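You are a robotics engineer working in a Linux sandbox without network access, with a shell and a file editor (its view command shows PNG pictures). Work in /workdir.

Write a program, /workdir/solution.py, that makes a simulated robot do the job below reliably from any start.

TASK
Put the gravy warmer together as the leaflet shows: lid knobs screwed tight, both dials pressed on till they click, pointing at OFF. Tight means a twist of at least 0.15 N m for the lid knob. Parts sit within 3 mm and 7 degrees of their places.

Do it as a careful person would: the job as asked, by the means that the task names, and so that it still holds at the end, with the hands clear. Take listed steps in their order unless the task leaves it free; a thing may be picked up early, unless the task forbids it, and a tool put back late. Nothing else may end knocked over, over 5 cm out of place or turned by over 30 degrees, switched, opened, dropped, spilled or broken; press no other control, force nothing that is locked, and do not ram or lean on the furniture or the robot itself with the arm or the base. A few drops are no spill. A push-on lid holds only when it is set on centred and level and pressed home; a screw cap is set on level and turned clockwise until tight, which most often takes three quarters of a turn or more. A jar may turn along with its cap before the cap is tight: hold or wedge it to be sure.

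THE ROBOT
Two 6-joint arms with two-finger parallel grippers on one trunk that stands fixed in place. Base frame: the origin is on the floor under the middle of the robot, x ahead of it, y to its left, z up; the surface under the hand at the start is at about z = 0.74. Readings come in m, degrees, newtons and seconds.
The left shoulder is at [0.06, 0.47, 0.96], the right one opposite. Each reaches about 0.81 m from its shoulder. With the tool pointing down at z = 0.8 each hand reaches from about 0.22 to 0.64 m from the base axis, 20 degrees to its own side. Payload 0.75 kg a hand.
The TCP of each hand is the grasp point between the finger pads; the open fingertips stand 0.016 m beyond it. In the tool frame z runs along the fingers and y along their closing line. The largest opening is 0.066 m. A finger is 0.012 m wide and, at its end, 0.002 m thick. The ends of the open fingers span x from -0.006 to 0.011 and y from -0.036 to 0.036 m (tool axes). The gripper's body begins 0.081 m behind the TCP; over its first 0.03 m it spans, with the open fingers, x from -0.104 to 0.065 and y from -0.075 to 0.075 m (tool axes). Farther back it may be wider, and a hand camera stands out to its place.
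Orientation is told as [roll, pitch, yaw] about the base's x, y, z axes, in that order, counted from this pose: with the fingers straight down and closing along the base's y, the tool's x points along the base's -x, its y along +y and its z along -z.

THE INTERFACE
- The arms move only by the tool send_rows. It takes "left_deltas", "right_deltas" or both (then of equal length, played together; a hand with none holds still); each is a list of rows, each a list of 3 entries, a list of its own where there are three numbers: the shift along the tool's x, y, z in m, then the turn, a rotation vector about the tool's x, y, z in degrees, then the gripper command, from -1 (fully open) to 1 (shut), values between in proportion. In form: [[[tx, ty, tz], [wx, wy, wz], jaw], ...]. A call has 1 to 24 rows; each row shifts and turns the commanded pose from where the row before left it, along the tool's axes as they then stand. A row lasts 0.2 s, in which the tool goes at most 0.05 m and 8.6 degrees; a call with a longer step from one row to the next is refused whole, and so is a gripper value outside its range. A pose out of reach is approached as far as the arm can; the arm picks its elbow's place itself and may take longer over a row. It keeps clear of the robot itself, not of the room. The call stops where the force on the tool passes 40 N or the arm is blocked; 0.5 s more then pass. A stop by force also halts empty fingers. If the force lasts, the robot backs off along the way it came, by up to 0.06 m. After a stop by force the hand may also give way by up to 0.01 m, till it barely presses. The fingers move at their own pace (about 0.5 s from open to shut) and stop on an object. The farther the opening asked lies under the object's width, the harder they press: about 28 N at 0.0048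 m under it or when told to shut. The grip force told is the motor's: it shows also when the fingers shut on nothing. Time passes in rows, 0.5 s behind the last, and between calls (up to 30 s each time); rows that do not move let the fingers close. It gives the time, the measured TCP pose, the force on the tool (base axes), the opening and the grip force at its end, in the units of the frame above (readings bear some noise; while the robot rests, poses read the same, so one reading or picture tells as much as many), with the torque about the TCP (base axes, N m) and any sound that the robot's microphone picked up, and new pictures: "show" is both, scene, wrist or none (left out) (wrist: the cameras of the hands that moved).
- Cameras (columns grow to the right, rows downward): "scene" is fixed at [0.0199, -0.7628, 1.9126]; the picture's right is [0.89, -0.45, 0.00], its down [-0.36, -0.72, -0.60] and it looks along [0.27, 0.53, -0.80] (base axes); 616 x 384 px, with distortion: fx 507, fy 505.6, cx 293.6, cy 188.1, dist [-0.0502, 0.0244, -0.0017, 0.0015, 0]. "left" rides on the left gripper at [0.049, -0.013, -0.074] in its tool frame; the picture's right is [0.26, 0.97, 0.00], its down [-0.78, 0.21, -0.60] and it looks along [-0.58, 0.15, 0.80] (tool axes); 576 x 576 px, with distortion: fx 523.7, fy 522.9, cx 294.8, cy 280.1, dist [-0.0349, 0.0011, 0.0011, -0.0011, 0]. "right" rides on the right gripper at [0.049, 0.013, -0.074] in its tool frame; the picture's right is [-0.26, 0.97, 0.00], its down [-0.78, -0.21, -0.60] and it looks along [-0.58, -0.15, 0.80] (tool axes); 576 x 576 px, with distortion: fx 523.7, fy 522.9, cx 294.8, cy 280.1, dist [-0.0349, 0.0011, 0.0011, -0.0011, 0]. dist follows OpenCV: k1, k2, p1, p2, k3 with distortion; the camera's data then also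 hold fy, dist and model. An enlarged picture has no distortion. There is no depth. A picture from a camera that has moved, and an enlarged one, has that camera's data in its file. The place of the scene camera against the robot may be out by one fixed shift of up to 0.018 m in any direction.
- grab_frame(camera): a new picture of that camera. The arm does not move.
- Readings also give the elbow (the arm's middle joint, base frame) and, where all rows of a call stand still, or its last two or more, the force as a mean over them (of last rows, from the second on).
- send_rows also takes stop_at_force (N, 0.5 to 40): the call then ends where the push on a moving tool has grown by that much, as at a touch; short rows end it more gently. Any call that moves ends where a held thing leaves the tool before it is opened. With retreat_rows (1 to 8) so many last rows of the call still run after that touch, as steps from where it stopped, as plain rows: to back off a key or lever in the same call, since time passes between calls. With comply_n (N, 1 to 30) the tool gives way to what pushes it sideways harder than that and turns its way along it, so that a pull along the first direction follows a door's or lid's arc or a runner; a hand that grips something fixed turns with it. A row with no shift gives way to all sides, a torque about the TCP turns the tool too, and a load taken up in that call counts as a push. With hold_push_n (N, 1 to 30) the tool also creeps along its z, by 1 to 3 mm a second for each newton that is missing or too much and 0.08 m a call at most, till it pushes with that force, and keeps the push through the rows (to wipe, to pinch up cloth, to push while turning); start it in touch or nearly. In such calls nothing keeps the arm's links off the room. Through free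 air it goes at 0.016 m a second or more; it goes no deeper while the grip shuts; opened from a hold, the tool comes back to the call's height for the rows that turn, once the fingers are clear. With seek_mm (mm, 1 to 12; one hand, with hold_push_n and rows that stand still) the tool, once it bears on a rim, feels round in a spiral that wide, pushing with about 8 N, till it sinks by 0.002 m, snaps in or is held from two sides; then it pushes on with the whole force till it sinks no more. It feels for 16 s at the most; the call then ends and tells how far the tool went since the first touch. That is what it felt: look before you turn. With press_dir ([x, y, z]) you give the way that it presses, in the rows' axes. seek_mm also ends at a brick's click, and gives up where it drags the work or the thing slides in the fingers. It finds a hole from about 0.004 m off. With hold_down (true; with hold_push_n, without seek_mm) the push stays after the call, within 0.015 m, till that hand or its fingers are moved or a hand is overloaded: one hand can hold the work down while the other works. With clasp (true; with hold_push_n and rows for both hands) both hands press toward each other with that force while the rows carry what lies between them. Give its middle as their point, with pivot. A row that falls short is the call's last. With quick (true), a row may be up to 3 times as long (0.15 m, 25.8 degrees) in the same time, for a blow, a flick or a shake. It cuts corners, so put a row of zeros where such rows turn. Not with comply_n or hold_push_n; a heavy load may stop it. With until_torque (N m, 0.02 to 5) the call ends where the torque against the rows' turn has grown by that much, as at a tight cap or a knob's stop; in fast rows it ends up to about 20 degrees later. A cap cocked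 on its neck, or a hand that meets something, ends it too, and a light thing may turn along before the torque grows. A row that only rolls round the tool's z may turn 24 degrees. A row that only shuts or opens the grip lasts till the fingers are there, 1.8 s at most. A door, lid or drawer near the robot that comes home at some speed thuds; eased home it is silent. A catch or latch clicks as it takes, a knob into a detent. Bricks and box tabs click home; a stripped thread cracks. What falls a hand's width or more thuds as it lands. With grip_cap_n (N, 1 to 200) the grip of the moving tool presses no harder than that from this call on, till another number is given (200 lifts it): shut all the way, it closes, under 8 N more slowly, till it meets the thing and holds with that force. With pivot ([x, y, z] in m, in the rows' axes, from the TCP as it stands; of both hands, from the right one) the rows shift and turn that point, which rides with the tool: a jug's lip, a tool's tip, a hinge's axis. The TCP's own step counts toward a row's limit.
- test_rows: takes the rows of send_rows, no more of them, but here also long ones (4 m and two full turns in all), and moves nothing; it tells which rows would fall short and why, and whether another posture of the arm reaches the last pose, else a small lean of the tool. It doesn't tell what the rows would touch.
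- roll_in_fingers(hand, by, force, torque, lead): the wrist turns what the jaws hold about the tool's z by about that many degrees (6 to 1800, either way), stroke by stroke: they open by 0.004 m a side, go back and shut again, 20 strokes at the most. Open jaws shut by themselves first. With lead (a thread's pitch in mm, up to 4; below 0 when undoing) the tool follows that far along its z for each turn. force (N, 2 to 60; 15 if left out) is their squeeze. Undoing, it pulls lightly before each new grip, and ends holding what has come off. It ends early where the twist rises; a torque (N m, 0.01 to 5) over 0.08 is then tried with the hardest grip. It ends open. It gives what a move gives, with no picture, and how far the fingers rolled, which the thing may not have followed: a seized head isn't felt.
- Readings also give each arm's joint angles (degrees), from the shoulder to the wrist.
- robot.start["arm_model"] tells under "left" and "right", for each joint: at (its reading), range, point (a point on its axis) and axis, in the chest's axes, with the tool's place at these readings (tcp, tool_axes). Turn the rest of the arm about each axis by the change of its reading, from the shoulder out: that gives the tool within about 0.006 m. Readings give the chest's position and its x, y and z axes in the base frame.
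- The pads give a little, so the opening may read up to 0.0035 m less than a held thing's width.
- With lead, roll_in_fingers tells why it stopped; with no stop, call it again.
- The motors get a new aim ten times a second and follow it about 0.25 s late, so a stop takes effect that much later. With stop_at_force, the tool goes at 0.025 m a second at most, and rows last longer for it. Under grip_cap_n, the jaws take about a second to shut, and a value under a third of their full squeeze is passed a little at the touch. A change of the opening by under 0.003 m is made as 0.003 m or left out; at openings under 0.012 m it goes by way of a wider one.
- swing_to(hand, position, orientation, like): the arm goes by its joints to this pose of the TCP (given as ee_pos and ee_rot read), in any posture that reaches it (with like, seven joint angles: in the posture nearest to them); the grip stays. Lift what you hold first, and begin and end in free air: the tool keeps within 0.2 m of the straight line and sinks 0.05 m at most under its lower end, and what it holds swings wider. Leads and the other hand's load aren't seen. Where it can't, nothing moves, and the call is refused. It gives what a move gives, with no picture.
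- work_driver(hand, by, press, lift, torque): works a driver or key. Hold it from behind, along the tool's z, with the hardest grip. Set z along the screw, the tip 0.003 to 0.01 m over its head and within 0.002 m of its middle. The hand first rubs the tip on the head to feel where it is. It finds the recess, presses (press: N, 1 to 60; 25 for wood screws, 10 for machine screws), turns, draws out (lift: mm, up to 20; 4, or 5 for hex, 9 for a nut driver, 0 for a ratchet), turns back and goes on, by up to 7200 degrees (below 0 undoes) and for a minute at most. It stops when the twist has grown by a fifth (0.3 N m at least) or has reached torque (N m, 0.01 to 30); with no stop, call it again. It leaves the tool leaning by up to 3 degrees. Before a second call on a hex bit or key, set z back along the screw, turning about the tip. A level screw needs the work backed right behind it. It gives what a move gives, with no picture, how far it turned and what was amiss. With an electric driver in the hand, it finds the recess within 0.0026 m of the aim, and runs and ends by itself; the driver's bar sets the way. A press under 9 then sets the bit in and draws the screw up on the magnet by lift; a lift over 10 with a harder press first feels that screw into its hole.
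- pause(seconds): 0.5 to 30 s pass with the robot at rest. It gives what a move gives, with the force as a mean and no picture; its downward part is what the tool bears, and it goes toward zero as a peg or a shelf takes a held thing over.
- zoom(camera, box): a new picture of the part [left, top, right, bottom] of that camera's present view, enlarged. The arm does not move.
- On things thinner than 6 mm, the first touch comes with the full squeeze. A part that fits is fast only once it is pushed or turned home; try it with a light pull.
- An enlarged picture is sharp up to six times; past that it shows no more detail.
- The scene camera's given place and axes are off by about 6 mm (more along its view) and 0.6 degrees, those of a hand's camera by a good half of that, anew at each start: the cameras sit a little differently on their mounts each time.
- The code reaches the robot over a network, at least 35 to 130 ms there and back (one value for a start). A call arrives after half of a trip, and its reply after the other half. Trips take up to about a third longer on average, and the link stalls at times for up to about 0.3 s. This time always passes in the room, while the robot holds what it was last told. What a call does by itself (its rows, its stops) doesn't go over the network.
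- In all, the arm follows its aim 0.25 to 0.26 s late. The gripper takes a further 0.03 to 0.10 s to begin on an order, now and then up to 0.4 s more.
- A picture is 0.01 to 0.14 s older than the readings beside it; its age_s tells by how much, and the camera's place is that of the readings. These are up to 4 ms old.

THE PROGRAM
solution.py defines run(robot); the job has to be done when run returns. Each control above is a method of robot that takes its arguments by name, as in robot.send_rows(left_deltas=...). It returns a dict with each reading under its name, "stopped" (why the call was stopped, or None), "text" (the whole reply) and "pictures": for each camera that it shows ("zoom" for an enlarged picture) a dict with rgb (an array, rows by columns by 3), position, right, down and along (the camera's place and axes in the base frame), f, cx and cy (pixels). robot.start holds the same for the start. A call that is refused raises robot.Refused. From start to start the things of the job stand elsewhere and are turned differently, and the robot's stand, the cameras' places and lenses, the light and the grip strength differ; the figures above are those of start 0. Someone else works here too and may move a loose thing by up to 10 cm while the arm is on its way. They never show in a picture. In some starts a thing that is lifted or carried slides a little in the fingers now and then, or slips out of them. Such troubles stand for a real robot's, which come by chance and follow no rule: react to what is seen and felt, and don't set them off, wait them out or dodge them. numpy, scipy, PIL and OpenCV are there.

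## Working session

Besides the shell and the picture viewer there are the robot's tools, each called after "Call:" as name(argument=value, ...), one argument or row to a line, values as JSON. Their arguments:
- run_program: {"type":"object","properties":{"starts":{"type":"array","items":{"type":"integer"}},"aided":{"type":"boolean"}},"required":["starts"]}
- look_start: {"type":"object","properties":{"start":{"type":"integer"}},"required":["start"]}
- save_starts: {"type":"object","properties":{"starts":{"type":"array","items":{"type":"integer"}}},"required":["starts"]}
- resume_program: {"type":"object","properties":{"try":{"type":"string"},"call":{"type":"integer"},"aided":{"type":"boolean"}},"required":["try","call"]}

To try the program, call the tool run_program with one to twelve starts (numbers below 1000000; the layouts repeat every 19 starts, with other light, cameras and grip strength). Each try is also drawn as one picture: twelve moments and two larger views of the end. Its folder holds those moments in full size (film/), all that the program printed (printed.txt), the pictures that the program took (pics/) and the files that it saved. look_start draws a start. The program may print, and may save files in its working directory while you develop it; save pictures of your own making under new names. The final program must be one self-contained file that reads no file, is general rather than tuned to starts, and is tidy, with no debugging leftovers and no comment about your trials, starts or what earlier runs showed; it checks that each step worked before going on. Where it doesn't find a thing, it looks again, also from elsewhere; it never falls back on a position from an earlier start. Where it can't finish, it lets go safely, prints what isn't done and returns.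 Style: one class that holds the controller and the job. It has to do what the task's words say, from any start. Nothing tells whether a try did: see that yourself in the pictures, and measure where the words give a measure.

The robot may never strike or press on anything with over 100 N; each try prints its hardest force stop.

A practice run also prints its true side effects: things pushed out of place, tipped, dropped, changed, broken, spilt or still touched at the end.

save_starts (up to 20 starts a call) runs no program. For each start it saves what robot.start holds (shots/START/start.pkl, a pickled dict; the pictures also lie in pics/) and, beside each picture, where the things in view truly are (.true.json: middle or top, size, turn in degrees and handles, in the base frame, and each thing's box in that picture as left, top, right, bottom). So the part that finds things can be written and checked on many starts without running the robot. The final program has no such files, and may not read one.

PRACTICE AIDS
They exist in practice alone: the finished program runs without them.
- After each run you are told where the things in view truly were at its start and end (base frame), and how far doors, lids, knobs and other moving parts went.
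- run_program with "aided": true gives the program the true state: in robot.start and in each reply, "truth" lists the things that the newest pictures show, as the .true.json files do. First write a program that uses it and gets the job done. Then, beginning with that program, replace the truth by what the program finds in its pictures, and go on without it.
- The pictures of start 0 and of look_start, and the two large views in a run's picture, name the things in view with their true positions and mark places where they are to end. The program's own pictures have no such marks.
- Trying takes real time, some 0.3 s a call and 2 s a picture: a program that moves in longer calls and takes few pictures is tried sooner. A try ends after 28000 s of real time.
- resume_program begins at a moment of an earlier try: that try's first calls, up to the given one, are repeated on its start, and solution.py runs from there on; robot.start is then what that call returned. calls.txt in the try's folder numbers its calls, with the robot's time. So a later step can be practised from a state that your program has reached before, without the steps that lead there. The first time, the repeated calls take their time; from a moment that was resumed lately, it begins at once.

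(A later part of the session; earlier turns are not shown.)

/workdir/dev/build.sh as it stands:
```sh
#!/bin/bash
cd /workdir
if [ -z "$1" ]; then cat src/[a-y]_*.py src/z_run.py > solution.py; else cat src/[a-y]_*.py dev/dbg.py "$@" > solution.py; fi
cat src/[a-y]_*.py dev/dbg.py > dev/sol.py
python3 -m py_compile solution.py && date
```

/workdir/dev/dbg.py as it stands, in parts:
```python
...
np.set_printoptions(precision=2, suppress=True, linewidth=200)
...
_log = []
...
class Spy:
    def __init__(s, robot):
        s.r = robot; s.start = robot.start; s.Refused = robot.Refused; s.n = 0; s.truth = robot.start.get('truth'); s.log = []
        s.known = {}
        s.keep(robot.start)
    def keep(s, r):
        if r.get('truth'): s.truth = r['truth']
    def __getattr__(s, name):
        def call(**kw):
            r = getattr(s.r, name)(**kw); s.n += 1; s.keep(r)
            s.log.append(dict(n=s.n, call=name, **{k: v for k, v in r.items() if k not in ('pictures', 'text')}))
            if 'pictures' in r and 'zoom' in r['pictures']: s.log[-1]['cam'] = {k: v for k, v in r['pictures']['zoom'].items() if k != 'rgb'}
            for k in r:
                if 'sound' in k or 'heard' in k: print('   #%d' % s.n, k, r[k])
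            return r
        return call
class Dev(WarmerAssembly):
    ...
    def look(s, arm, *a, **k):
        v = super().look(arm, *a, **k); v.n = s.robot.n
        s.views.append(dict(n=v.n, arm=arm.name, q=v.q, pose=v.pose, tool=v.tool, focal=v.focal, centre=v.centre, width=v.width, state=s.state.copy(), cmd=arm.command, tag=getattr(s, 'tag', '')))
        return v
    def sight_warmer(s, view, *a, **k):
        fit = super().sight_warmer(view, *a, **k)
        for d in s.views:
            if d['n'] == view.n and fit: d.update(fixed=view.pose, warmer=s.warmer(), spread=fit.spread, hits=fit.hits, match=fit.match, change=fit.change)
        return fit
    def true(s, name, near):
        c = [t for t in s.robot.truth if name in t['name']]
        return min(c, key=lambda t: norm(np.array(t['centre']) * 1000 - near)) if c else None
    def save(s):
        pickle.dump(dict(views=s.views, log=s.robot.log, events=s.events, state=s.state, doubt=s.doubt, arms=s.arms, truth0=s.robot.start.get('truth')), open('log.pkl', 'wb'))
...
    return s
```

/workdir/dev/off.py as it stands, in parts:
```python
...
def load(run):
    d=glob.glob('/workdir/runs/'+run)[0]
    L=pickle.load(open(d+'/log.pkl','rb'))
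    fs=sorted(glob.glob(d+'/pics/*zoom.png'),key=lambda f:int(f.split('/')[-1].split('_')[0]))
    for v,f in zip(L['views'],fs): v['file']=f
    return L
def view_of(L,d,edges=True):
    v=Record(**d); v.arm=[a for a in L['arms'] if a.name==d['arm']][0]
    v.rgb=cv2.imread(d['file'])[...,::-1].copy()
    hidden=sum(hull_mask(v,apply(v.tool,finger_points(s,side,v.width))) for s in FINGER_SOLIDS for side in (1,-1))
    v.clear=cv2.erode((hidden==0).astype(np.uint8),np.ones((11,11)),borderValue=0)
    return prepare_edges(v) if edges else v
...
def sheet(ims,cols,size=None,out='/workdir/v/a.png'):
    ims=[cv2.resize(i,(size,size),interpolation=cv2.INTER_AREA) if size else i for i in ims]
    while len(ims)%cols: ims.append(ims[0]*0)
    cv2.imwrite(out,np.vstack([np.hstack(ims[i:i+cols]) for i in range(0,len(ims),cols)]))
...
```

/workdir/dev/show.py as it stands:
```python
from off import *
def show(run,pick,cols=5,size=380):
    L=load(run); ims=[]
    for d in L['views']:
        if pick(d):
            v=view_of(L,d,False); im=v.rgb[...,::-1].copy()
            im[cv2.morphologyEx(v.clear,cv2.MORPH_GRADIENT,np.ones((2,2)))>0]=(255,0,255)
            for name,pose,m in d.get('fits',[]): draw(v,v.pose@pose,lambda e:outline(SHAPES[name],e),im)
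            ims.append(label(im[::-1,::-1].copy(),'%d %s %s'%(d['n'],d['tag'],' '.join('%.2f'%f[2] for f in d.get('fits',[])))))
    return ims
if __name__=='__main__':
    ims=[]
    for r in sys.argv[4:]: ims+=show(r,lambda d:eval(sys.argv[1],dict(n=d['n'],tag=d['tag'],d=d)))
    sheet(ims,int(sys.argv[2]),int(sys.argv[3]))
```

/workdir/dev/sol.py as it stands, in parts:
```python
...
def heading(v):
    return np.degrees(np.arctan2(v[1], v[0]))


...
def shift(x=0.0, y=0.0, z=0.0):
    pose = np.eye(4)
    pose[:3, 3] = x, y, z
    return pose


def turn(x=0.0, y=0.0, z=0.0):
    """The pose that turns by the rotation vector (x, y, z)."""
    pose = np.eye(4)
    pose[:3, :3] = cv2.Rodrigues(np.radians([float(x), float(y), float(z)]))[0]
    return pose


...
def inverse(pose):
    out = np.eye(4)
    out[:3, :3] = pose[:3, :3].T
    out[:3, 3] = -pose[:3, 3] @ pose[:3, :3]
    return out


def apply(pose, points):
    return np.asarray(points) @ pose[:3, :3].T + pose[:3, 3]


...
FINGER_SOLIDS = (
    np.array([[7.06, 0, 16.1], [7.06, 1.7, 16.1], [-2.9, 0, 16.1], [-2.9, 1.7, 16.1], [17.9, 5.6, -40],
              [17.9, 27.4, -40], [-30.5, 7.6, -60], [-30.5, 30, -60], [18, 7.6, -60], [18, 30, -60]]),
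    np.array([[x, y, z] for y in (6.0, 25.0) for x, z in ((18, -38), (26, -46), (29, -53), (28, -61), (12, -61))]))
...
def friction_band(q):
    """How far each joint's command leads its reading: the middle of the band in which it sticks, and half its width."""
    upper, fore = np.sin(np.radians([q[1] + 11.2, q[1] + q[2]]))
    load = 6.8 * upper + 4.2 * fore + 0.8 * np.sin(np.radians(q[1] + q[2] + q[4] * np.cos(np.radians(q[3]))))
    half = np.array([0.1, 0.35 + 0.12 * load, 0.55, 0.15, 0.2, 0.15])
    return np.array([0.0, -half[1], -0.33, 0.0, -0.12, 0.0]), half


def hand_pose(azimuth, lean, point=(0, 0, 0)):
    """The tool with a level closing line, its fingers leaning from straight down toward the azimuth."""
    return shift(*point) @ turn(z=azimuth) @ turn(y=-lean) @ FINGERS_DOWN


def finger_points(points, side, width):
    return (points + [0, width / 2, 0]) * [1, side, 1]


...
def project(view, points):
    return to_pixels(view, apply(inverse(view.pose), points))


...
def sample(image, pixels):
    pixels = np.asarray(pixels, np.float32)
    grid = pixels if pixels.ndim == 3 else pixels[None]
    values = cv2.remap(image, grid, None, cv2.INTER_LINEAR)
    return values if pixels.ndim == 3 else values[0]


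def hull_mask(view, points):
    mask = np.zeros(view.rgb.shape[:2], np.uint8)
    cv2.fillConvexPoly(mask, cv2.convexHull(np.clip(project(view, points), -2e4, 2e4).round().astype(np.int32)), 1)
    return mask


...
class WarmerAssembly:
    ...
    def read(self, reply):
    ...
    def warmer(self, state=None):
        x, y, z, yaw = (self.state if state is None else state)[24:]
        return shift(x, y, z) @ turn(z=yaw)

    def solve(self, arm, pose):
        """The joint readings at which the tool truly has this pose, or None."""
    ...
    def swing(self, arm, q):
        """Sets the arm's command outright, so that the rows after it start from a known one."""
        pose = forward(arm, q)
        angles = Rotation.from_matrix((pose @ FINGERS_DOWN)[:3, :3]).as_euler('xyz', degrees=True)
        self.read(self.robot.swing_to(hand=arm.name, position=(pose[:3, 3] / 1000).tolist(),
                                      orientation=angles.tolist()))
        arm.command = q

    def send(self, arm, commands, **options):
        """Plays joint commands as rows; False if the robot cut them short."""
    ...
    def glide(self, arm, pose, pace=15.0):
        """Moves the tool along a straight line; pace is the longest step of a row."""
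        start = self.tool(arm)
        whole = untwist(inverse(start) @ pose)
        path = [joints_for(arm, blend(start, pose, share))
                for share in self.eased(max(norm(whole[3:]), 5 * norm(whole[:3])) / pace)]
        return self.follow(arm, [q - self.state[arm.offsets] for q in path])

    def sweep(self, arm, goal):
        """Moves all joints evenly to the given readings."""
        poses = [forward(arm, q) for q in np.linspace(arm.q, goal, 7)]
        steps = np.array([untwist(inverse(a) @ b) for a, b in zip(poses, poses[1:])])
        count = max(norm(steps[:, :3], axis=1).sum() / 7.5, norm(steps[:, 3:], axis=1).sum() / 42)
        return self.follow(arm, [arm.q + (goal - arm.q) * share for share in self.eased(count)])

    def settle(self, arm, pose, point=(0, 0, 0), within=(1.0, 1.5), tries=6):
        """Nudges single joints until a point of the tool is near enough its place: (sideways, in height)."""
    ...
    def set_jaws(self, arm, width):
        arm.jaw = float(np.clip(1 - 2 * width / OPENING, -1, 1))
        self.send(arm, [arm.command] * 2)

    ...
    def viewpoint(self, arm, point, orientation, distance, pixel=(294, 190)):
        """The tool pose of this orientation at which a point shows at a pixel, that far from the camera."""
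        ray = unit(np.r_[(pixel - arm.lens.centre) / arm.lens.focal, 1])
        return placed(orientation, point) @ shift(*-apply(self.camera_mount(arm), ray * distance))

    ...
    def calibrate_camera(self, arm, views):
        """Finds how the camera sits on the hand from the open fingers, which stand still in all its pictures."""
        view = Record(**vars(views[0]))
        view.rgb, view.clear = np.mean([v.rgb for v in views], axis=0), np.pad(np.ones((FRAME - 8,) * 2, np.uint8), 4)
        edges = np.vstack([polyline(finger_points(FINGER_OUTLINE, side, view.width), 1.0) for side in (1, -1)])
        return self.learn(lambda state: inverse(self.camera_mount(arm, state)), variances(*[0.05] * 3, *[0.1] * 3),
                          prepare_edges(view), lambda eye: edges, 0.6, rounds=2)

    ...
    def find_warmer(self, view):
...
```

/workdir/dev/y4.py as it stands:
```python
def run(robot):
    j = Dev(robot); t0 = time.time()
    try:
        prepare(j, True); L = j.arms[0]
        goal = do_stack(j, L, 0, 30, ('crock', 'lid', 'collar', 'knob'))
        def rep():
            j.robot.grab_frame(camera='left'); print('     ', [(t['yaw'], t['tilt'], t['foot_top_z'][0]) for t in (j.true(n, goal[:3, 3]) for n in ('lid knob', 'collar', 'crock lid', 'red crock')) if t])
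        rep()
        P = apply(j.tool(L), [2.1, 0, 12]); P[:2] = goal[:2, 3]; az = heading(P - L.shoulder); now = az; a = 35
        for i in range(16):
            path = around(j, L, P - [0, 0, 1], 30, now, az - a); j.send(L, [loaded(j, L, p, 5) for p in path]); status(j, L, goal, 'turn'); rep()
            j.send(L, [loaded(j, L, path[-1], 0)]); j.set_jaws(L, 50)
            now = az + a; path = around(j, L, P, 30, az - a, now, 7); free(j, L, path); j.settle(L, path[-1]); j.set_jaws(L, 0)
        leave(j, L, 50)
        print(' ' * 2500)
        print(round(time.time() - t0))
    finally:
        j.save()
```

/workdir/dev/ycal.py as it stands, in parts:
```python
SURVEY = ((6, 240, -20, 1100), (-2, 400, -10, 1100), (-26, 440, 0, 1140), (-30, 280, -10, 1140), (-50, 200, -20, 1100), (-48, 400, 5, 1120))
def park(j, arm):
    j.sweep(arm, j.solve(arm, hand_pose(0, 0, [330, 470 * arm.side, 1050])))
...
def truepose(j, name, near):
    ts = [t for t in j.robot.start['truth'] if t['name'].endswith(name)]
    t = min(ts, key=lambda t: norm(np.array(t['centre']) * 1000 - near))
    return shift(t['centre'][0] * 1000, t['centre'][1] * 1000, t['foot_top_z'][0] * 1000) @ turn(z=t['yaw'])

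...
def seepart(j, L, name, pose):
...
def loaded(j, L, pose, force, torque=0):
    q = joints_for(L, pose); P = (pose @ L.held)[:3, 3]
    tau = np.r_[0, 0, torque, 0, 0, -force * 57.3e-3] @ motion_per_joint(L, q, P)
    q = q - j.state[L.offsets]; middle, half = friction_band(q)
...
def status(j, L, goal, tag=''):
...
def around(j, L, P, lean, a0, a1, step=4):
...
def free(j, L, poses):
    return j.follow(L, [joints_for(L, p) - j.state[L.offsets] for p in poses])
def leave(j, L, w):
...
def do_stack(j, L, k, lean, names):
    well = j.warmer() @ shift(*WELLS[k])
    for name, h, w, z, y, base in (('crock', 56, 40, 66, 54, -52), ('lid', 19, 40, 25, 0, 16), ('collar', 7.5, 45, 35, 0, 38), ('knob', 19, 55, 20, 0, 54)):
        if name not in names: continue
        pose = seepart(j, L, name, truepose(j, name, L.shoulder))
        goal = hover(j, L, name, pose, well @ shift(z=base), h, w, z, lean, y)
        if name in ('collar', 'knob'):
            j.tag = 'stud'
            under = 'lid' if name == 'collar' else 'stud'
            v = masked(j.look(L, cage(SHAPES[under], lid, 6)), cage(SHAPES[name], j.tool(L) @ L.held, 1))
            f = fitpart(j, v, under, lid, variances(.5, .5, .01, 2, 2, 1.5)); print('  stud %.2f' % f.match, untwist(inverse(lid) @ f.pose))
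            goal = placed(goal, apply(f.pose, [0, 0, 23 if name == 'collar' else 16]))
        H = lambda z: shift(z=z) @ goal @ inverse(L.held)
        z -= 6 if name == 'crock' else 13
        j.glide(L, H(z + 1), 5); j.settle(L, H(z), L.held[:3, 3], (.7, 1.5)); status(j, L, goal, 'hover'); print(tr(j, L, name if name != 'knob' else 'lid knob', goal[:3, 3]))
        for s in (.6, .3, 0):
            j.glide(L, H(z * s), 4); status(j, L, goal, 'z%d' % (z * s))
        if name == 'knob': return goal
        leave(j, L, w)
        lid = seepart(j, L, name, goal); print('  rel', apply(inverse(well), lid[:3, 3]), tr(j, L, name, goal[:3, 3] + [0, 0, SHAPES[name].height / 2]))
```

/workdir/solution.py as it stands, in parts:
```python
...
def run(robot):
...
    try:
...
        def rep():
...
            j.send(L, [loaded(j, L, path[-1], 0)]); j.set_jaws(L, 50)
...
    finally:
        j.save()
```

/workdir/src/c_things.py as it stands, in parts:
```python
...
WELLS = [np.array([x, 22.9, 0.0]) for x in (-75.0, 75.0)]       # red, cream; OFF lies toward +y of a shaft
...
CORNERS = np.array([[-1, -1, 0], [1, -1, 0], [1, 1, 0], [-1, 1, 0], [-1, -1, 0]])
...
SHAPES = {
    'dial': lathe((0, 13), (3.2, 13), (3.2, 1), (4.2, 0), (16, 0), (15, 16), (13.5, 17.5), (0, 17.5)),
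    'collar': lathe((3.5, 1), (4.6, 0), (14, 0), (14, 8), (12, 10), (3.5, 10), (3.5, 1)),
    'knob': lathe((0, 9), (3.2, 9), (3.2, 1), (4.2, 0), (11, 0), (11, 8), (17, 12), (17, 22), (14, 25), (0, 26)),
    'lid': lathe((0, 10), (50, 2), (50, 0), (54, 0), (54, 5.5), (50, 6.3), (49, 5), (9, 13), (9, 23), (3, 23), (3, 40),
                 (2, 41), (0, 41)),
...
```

```bash
cd /workdir
python3 - <<'E'
s=open('dev/dbg.py').read()
s=s.replace("class Spy:","""import builtins
_log = []
def print(*a, **k):
    if __name__ == 'sol': return builtins.print(*a, **k)
    with open('log.txt', 'a') as f: builtins.print(*a, file=f, **k)
class Spy:""",1)
s+='''def resumed(robot, path):
    L = pickle.load(open(path, 'rb')); s = Dev.__new__(Dev)
    s.views = []; s.events = []; s.robot = Spy(robot); s.rng = np.random.default_rng(0); s.parts = []
    s.arms, s.state, s.doubt = L['arms'], L['state'], L['doubt']; s.read(robot.start)
    return s
'''
open('dev/dbg.py','w').write(s)
E
cat > dev/y5.py <<'E'
def run(robot):
    j = resumed(robot, '/workdir/runs/013_start5/log.pkl'); L = j.arms[0]; L.bias *= 0
    try:
        j.swing(L, L.q)
        goal = seepart(j, L, 'knob', j.warmer() @ shift(*WELLS[0]) @ shift(z=49))
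        def rep():
            j.robot.grab_frame(camera='left'); print('     ', [(t['yaw'], t['foot_top_z'][0]) for t in (j.true(n, goal[:3, 3]) for n in ('lid knob', 'collar', 'crock lid', 'red crock')) if t])
        P = goal[:3, 3] + [0, 0, 18]; az = heading(P - L.shoulder); a = 40; now = az - a
        G = hand_pose(az, 25, P) @ shift(-2.1, 0, -12); L.held = inverse(G) @ goal
        j.set_jaws(L, 50); j.glide(L, shift(z=30) @ G); j.glide(L, G, 5); now = az
        for i, F in enumerate((2, 2, 2, 2, 2, 2, 2, 8, 15, 15)):
            path = around(j, L, P, 25, now, az + a, 7); free(j, L, path); j.settle(L, path[-1]); j.set_jaws(L, 0)
            for b in ((a, 0), (0, -a)) if i > 2 else ((a, -a),):
                path = around(j, L, P, 25, az + b[0], az + b[1]); j.send(L, [loaded(j, L, p, F) for p in path]); status(j, L, goal, 'turn F%d' % F); print('       lag', L.command - L.q)
            rep(); now = az - a
            j.send(L, [loaded(j, L, path[-1], 0)]); j.set_jaws(L, 50)
        leave(j, L, 50); rep()
    finally:
        j.save()
E
dev/build.sh dev/ycal.py dev/y5.py; tail -2 runs/013_start5/calls.txt
```

```text
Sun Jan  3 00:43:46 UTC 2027
309 481.6 s send_rows
310 482.8 s send_rows
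```

Call:
resume_program(
  try="013_start5",
  call=310,
  aided=true,
)

```text
start 5: the program ran to its end; ended at 664 s after 94 calls; force stops 0; side effects: none; picture: runs/014_start5/film.png
truly, at the start (base frame, m): gravy warmer middle [0.495, 0.035, 0.786], turned -93.0 degrees; red crock middle [0.596, 0.3, 0.79], turned -89.0 degrees; crock lid middle [0.443, 0.297, 0.772], turned -89.0 degrees; knob collar middle [0.608, 0.398, 0.757], turned 27.0 degrees; cream crock middle [0.577, -0.217, 0.79], turned -91.0 degrees; crock lid middle [0.378, -0.257, 0.772], turned 25.0 degrees; knob collar middle [0.467, -0.162, 0.757], turned -96.0 degrees; lid knob middle [0.55, 0.411, 0.765], turned 45.0 degrees; heat dial middle [0.408, 0.419, 0.761], turned -41.0 degrees; lid knob middle [0.569, -0.433, 0.753], turned 12.0 degrees; heat dial middle [0.392, -0.373, 0.756], turned 60.0 degrees; right crock board middle [0.502, -0.254, 0.746], turned -91.0 degrees; left crock board middle [0.521, 0.337, 0.746], turned -89.0 degrees
truly, at the end (base frame, m): gravy warmer middle [0.495, 0.035, 0.786], turned -93.0 degrees; red crock middle [0.521, 0.109, 0.808], turned 177.0 degrees; crock lid middle [0.519, 0.109, 0.858], turned -90.0 degrees; knob collar middle [0.52, 0.109, 0.865], turned -35.0 degrees; cream crock middle [0.577, -0.217, 0.79], turned -91.0 degrees; crock lid middle [0.378, -0.257, 0.772], turned 25.0 degrees; lid knob middle [0.519, 0.109, 0.883], turned -17.0 degrees; heat dial middle [0.408, 0.419, 0.761], turned -41.0 degrees; lid knob middle [0.569, -0.433, 0.753], turned 12.0 degrees; heat dial middle [0.392, -0.373, 0.756], turned 60.0 degrees; left crock board middle [0.521, 0.337, 0.746], turned -89.0 degrees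; warmer leaflet middle [0.833, 0.046, 0.873], turned -99.0 degrees; blue napkin middle [0.546, -0.59, 0.759], its own corners [[0.582, -0.485, 0.741], [0.636, -0.597, 0.741], [0.457, -0.671, 0.742], [0.53, -0.6, 0.784]], 24% lying open; right crock board middle [0.502, -0.254, 0.746], turned -91.0 degrees
```

```bash
cd /workdir; d=$(ls -dt runs/*/ | head -1); echo $d; cat $d/log.txt | tr -s ' '
```

```text
runs/014_start5/
knob 0.91 [526.59 108.75 869.75] yaw -92.8
 turn F2 [ 0.06 0.57 -40.04 -1.01 -2.44 1.12] F [-10.4 5.1 0.2] T [0.16, 0.1, -0.08] w 32.5
 lag [ 0.29 -0.44 -1.07 -0.54 0.18 0.39]
 [(-59.0, 0.872), (-21.0, 0.862), (-84.0, 0.839), (-114.0, 0.77)]
 turn F2 [ 0.11 0.69 -40.18 -0.88 -2.18 0.63] F [-10.2 4.8 -1.4] T [0.03, -0.16, 0.09] w 32.6
 lag [ 0.3 -0.54 -0.97 -0.55 0.17 0.22]
 [(-139.0, 0.872), (-46.0, 0.861), (-104.0, 0.839), (-117.0, 0.77)]
 turn F2 [ 0.07 0.44 -40.05 -1.36 -1.71 0.71] F [-11.8 7.1 -2. ] T [-0.02, -0.24, 0.08] w 32.6
 lag [ 0.14 -0.55 -0.98 -0.21 0.18 0.09]
 [(140.0, 0.872), (-67.0, 0.861), (-125.0, 0.839), (-117.0, 0.77)]
 turn F2 [ 0.2 -0.03 -0.01 1.95 0.25 -0.4 ] F [ 11.3 -10.2 5.6] T [0.33, 0.2, 0.01] w 32.5
 lag [ 0.21 -1.23 0.08 -0.07 0.13 0.22]
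 turn F2 [ 0.25 0.45 -39.84 -1.12 -2.68 -0.15] F [-11.8 6.3 -1.6] T [-0.09, -0.23, 0.08] w 32.5
 lag [ 0.25 -0.26 -1.58 -0.17 0.86 0.16]
 [(59.0, 0.871), (-85.0, 0.86), (-142.0, 0.838), (-118.0, 0.77)]
 turn F2 [ 0.16 -0.26 0.45 2.08 0.51 0.71] F [ 5.4 -5. 4.4] T [-0.03, 0.0, 0.02] w 32.2
 lag [ 0.19 -1.14 0.13 -0.03 0.1 0.71]
 turn F2 [ 0.08 0.47 -39.91 -0.35 -2.91 0.68] F [-13.7 6.9 -1.2] T [-0.1, -0.24, 0.11] w 32.2
 lag [ 0.32 -0.39 -1.13 -0.23 0.41 0.35]
 [(-22.0, 0.87), (-86.0, 0.86), (-143.0, 0.838), (-118.0, 0.77)]
 turn F2 [ 0.1 -0.16 0.33 0.88 0.63 -1.23] F [ 8.9 -8. 4.8] T [0.24, -0.17, 0.15] w 32.2
 lag [ 0.06 -1.23 -0.08 0.05 0.29 0.38]
 turn F2 [ 0.12 0.32 -39.77 -0.64 -3.2 -0.24] F [-13.2 5.9 -1.9] T [-0.2, -0.19, 0.16] w 32.2
 lag [ 0.26 -0.28 -1.55 -0.04 0.78 0.22]
 [(-102.0, 0.871), (-137.0, 0.861), (167.0, 0.839), (-121.0, 0.77)]
 turn F2 [ 0.12 -0.08 0.27 0.53 0.06 -0.2 ] F [10.2 -9.3 6.6] T [0.36, 0.04, 0.1] w 32.2
 lag [ 0.08 -1.04 -0.19 -0.02 0.19 0.33]
 turn F2 [ -0.08 0.48 -39.79 -1.1 -3.26 0.14] F [-12.3 5.4 -2.6] T [-0.1, -0.25, 0.14] w 32.2
 lag [ 0.26 -0.36 -1.26 -0.24 0.38 0.37]
 [(179.0, 0.87), (145.0, 0.86), (89.0, 0.838), (-121.0, 0.77)]
 turn F8 [-0.19 -0.18 0.66 0.39 -0.95 -3.67] F [ 4.6 -4.1 11.5] T [0.13, -0.33, 0.34] w 32.2
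 lag [0.08 0.37 0.01 0.08 0.75 0.74]
 turn F8 [ -0.17 0.33 -39.17 -0.76 -3.47 -3.97] F [-11.3 5.7 7.8] T [0.11, -0.33, 0.33] w 32.2
 lag [ 0.3 1.09 -1.31 0.3 1.35 0.78]
 [(105.0, 0.87), (79.0, 0.86), (23.0, 0.838), (-134.0, 0.77)]
 turn F15 [-0.74 -0.01 1.33 -0.47 -2.75 -7.64] F [ 0.3 -1. 16.2] T [-0.05, -0.35, 0.42] w 32.3
 lag [ 0.15 1.35 0.33 -0.1 0.97 1.63]
 turn F15 [ -0.78 0.44 -38.93 -1.49 -4.24 -9.11] F [-8.8 4.2 13.7] T [-0.05, -0.47, 0.48] w 32.4
 lag [ 0.29 1.82 -0.79 0.69 1.5 1.07]
 [(34.0, 0.87), (15.0, 0.86), (-41.0, 0.838), (-160.0, 0.77)]
 turn F15 [-0.7 -0.24 1.23 -0.19 -2.58 -7.43] F [ 8.2 -8.4 18.2] T [0.14, -0.08, 0.4] w 32.2
 lag [0.08 1.41 0.23 0.2 1.18 1.36]
 turn F15 [ -0.93 0.2 -38.62 -1.7 -4.22 -9.13] F [-9.7 4.6 14.7] T [0.02, -0.33, 0.48] w 32.5
 lag [ 0.2 1.81 -0.81 0.89 1.49 1.3 ]
 [(-15.0, 0.87), (-33.0, 0.86), (-89.0, 0.838), (177.0, 0.77)]
 [(-17.0, 0.87), (-35.0, 0.86), (-90.0, 0.838), (177.0, 0.77)]
```

```bash
cd /workdir
cd dev; python3 - <<'E'
from off import *
L=load('013_start30')
log=[r for r in L['log'] if 'left_ee_pos' in r]
bad=[i for i,r in enumerate(log) if r['left_width']<.003]
i=bad[0]
for r in log[i-22:i+2]: print(r['n'],np.array(r['left_ee_pos'])*1000,np.delete(r['left_joint angles'],2),r['left_width'],r['left_wrist_force'])
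E
```

```text
200 [578.9  97.1 906.9] [ 30.6  49.9  44.5  18.   65.5 -45.8] 0.0322 [-16.1, 9.2, -4.0]
201 [579.   96.7 907.4] [ 30.6  49.8  44.4  18.2  65.5 -45.8] 0.0502 [-12.8, 6.2, -3.3]
202 [580.3  95.4 912.7] [ 42.4  49.8  44.8 -24.1  65.3  47.3] 0.0502 [-16.2, 15.4, -2.3]
203 [580.3  95.4 912.9] [ 42.4  49.8  44.8 -24.2  65.3  47.6] 0.032 [-10.9, 10.9, -0.4]
204 [578.3  99.1 905.9] [ 30.8  48.4  47.5  17.6  63.  -43.4] 0.032 [-16.2, 9.1, 3.7]
205 [578.7  99.1 905.8] [ 30.5  49.6  45.2  18.3  65.2 -45.8] 0.032 [-11.5, 6.7, 5.9]
207 [579.1  99.  905.6] [ 30.5  49.6  45.1  18.3  65.2 -45.8] 0.032 [0.6, 0.4, -1.1]
208 [579.2  99.3 905.5] [ 30.4  49.6  45.1  18.2  65.2 -45.8] 0.05 [4.7, -2.7, -1.2]
209 [580.3  95.2 913. ] [ 42.5  49.9  44.6 -24.3  65.4  47.5] 0.05 [-15.4, 16.0, -1.8]
210 [580.3  95.1 911.9] [ 42.5  49.8  45.  -24.4  65.   47.7] 0.05 [4.8, -5.0, 3.4]
211 [580.2  95.9 911.5] [ 42.4  49.8  44.9 -24.3  65.3  47.8] 0.0318 [-5.2, 4.2, 0.8]
212 [577.8  98.7 904.3] [ 31.   48.5  47.4  16.8  63.1 -43. ] 0.0318 [-18.3, 10.3, 1.8]
213 [577.8  98.8 904.3] [ 30.7  49.3  45.9  17.7  64.6 -45.7] 0.0318 [-17.2, 8.5, 2.1]
215 [578.1  98.9 906. ] [ 30.6  49.4  45.4  17.9  65.1 -45.6] 0.0318 [-13.2, 7.0, -4.5]
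216 [578.7  97.9 909.1] [ 30.5  49.4  44.8  18.2  65.4 -45.8] 0.0498 [-12.8, 7.4, -3.6]
217 [580.3  95.5 913.3] [ 42.4  49.7  44.9 -24.1  65.2  47.5] 0.0498 [-16.1, 15.6, -2.3]
218 [580.6  95.5 913.5] [ 42.4  49.7  44.9 -24.3  65.2  47.9] 0.0498 [4.6, -4.2, 4.3]
219 [580.8  95.3 913.5] [ 42.4  49.7  44.8 -24.3  65.1  47.9] 0.0498 [-0.7, 0.5, 3.1]
220 [581.2  94.7 913.8] [ 42.4  49.7  44.9 -24.4  64.8  48. ] 0.0498 [3.8, -2.6, 4.2]
221 [579.8  95.8 907.7] [ 42.4  50.3  44.7 -24.2  65.5  47.8] 0.0498 [-13.6, 12.3, -1.2]
222 [580.8  94.2 915.5] [ 42.5  50.1  43.7 -24.2  65.9  48.1] 0.0498 [5.4, -4.6, -4.4]
223 [579.7  94.7 914.8] [ 42.6  50.   43.9 -24.3  66.2  48.5] 0.0498 [3.5, -3.7, 3.7]
224 [580.4  95.6 918.2] [ 42.6  49.8  44.  -24.8  66.2  48.8] 0.0 [-3.0, 4.2, 2.8]
225 [576.4  95.1 911.4] [ 31.3  48.   47.2  17.1  63.2 -43.1] 0.0 [-15.0, 6.7, 5.1]
```

```bash
cd /workdir
cd dev; cat > t8.py <<'E'
from off import *
from show import show
L=load('010_start16'); ims=[]
BOX=[((-18,24),(-58,58),(-100,-62)),((40,66),(-28,28),(-98,-72)),((-104,-18),(-25,25),(-125,-81)),((-30,30),(-35,35),(-200,-100))]
for name,i in (('lid',2),('lid',3),('crock',3)):
    ds=[v for v in L['views'] if v['tag']==name+' held']; v=view_of(L,ds[i],False); T=ds[0]['tool']; w=ds[0]['width']
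    im=(255*(v.rgb[...,::-1]/255.)**.5).astype('u1').copy()
    for b in BOX:
        P=np.array([[x,y,z] for x in b[0] for y in b[1] for z in b[2]]); U=project(v,apply(T,P)).astype(int)
        for a in range(8):
            for k in (1,2,4): cv2.line(im,tuple(U[a]),tuple(U[a^k]),(0,255,0),1)
    for s in FINGER_SOLIDS:
        for side in (1,-1): im[cv2.morphologyEx(hull_mask(v,apply(T,finger_points(s,side,w))),cv2.MORPH_GRADIENT,np.ones((2,2)))>0]=(255,0,255)
    ims.append(im[::-1,::-1])
ims+=[(255*(i/255.)**.6).astype('u1') for i in show('013_start30',lambda d:d['tag']=='crock held')[1:]+show('013_start30',lambda d:d['tag']=='lid held')[1:]]
sheet(ims,3,480)
E
python3 t8.py
```

```text
(no output)
```

View /workdir/v/a.png

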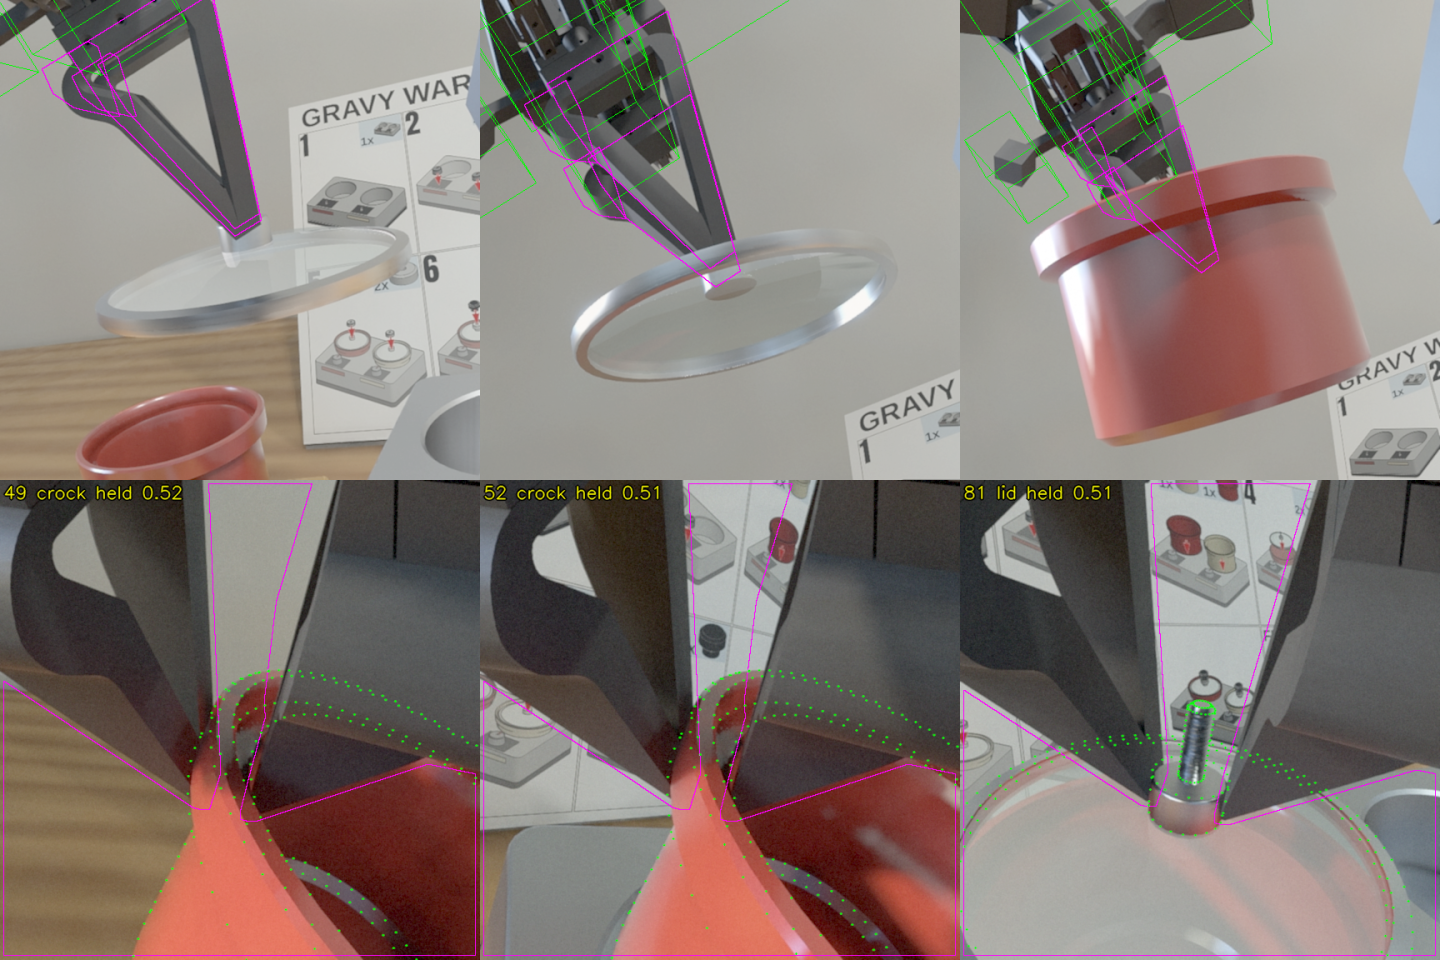

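```bash
cd /workdir; cat > dev/y6.py <<'E'
def run(robot):
    j = Dev(robot); t0 = time.time()
    try:
        def at(arm, az, r, lean, z):
            a = arm.side * az
            j.sweep(arm, j.solve(arm, hand_pose(a, lean, arm.shoulder * [1, 1, 0] + apply(turn(z=a), [r, 0, z]))))
        for arm in j.arms:
            j.swing(arm, arm.q + friction_band(arm.q)[0]); park(j, arm)
        found = False
        for arm in j.arms:
            views = []; j.tag = 'first'
            for p in ((-30, 400, 5, 1120), (-60, 380, 0, 1120), (-46, 380, 3, 1130)):
                at(arm, *p); views.append(j.look(arm))
            f = j.calibrate_camera(arm, views); j.tag = 'warmer'
            v = j.look(arm); g = j.sight_warmer(v, rounds=3) if found else j.find_warmer(v); found = True
            out = [f and f.match, g and g.match]
            P = apply(j.warmer(), [0, -35, 0]); az = heading(P - arm.shoulder)
            for da, lean, d in ((45, 20, 330), (20, 35, 220), (0, 0, 270), (-20, 30, 220), (-45, 20, 330)):
                q = j.solve(arm, j.viewpoint(arm, P, hand_pose(az + da, lean), d))
                if q is None: continue
                j.sweep(arm, q); f = j.sight_warmer(j.look(arm)); out.append(f and f.match)
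            print(np.array(out, float))
            for p in SURVEY[4::-1]:
                at(arm, *p); j.tag = 'survey'; v = j.look(arm)
                for t in j.robot.truth:
                    name = [n for n in ('dial', 'collar', 'knob', 'lid', 'crock') if t['name'].endswith(n)]
                    C = np.array(t['centre']) * 1000
                    if name and sample(v.clear, project(v, C[None]))[0]:
                        j.tag = 'zoom ' + name[0]; j.look(arm, C + CORNERS * (SHAPES[name[0]].radius + 22)); j.views[-1]['true'] = t
            park(j, arm)
        print('warmer', j.state[24:], 'offset', np.array(j.true('gravy', 0)['centre']) * 1000 - j.state[24:27] if j.true('gravy', 0) else '')
    finally:
        j.save()
E
dev/build.sh dev/ycal.py dev/y6.py; cd dev; python3 -c "
from off import *
L=load('013_start30'); print([ (r['call'],len(r.get('truth') or [])) for r in L['log'][:12]])"
```

```text
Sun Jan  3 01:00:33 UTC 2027
[('swing_to', 13), ('swing_to', 14), ('send_rows', 14), ('zoom', 14), ('send_rows', 13), ('zoom', 13), ('zoom', 13), ('send_rows', 14), ('zoom', 14), ('send_rows', 15), ('zoom', 15), ('send_rows', 15)]
```

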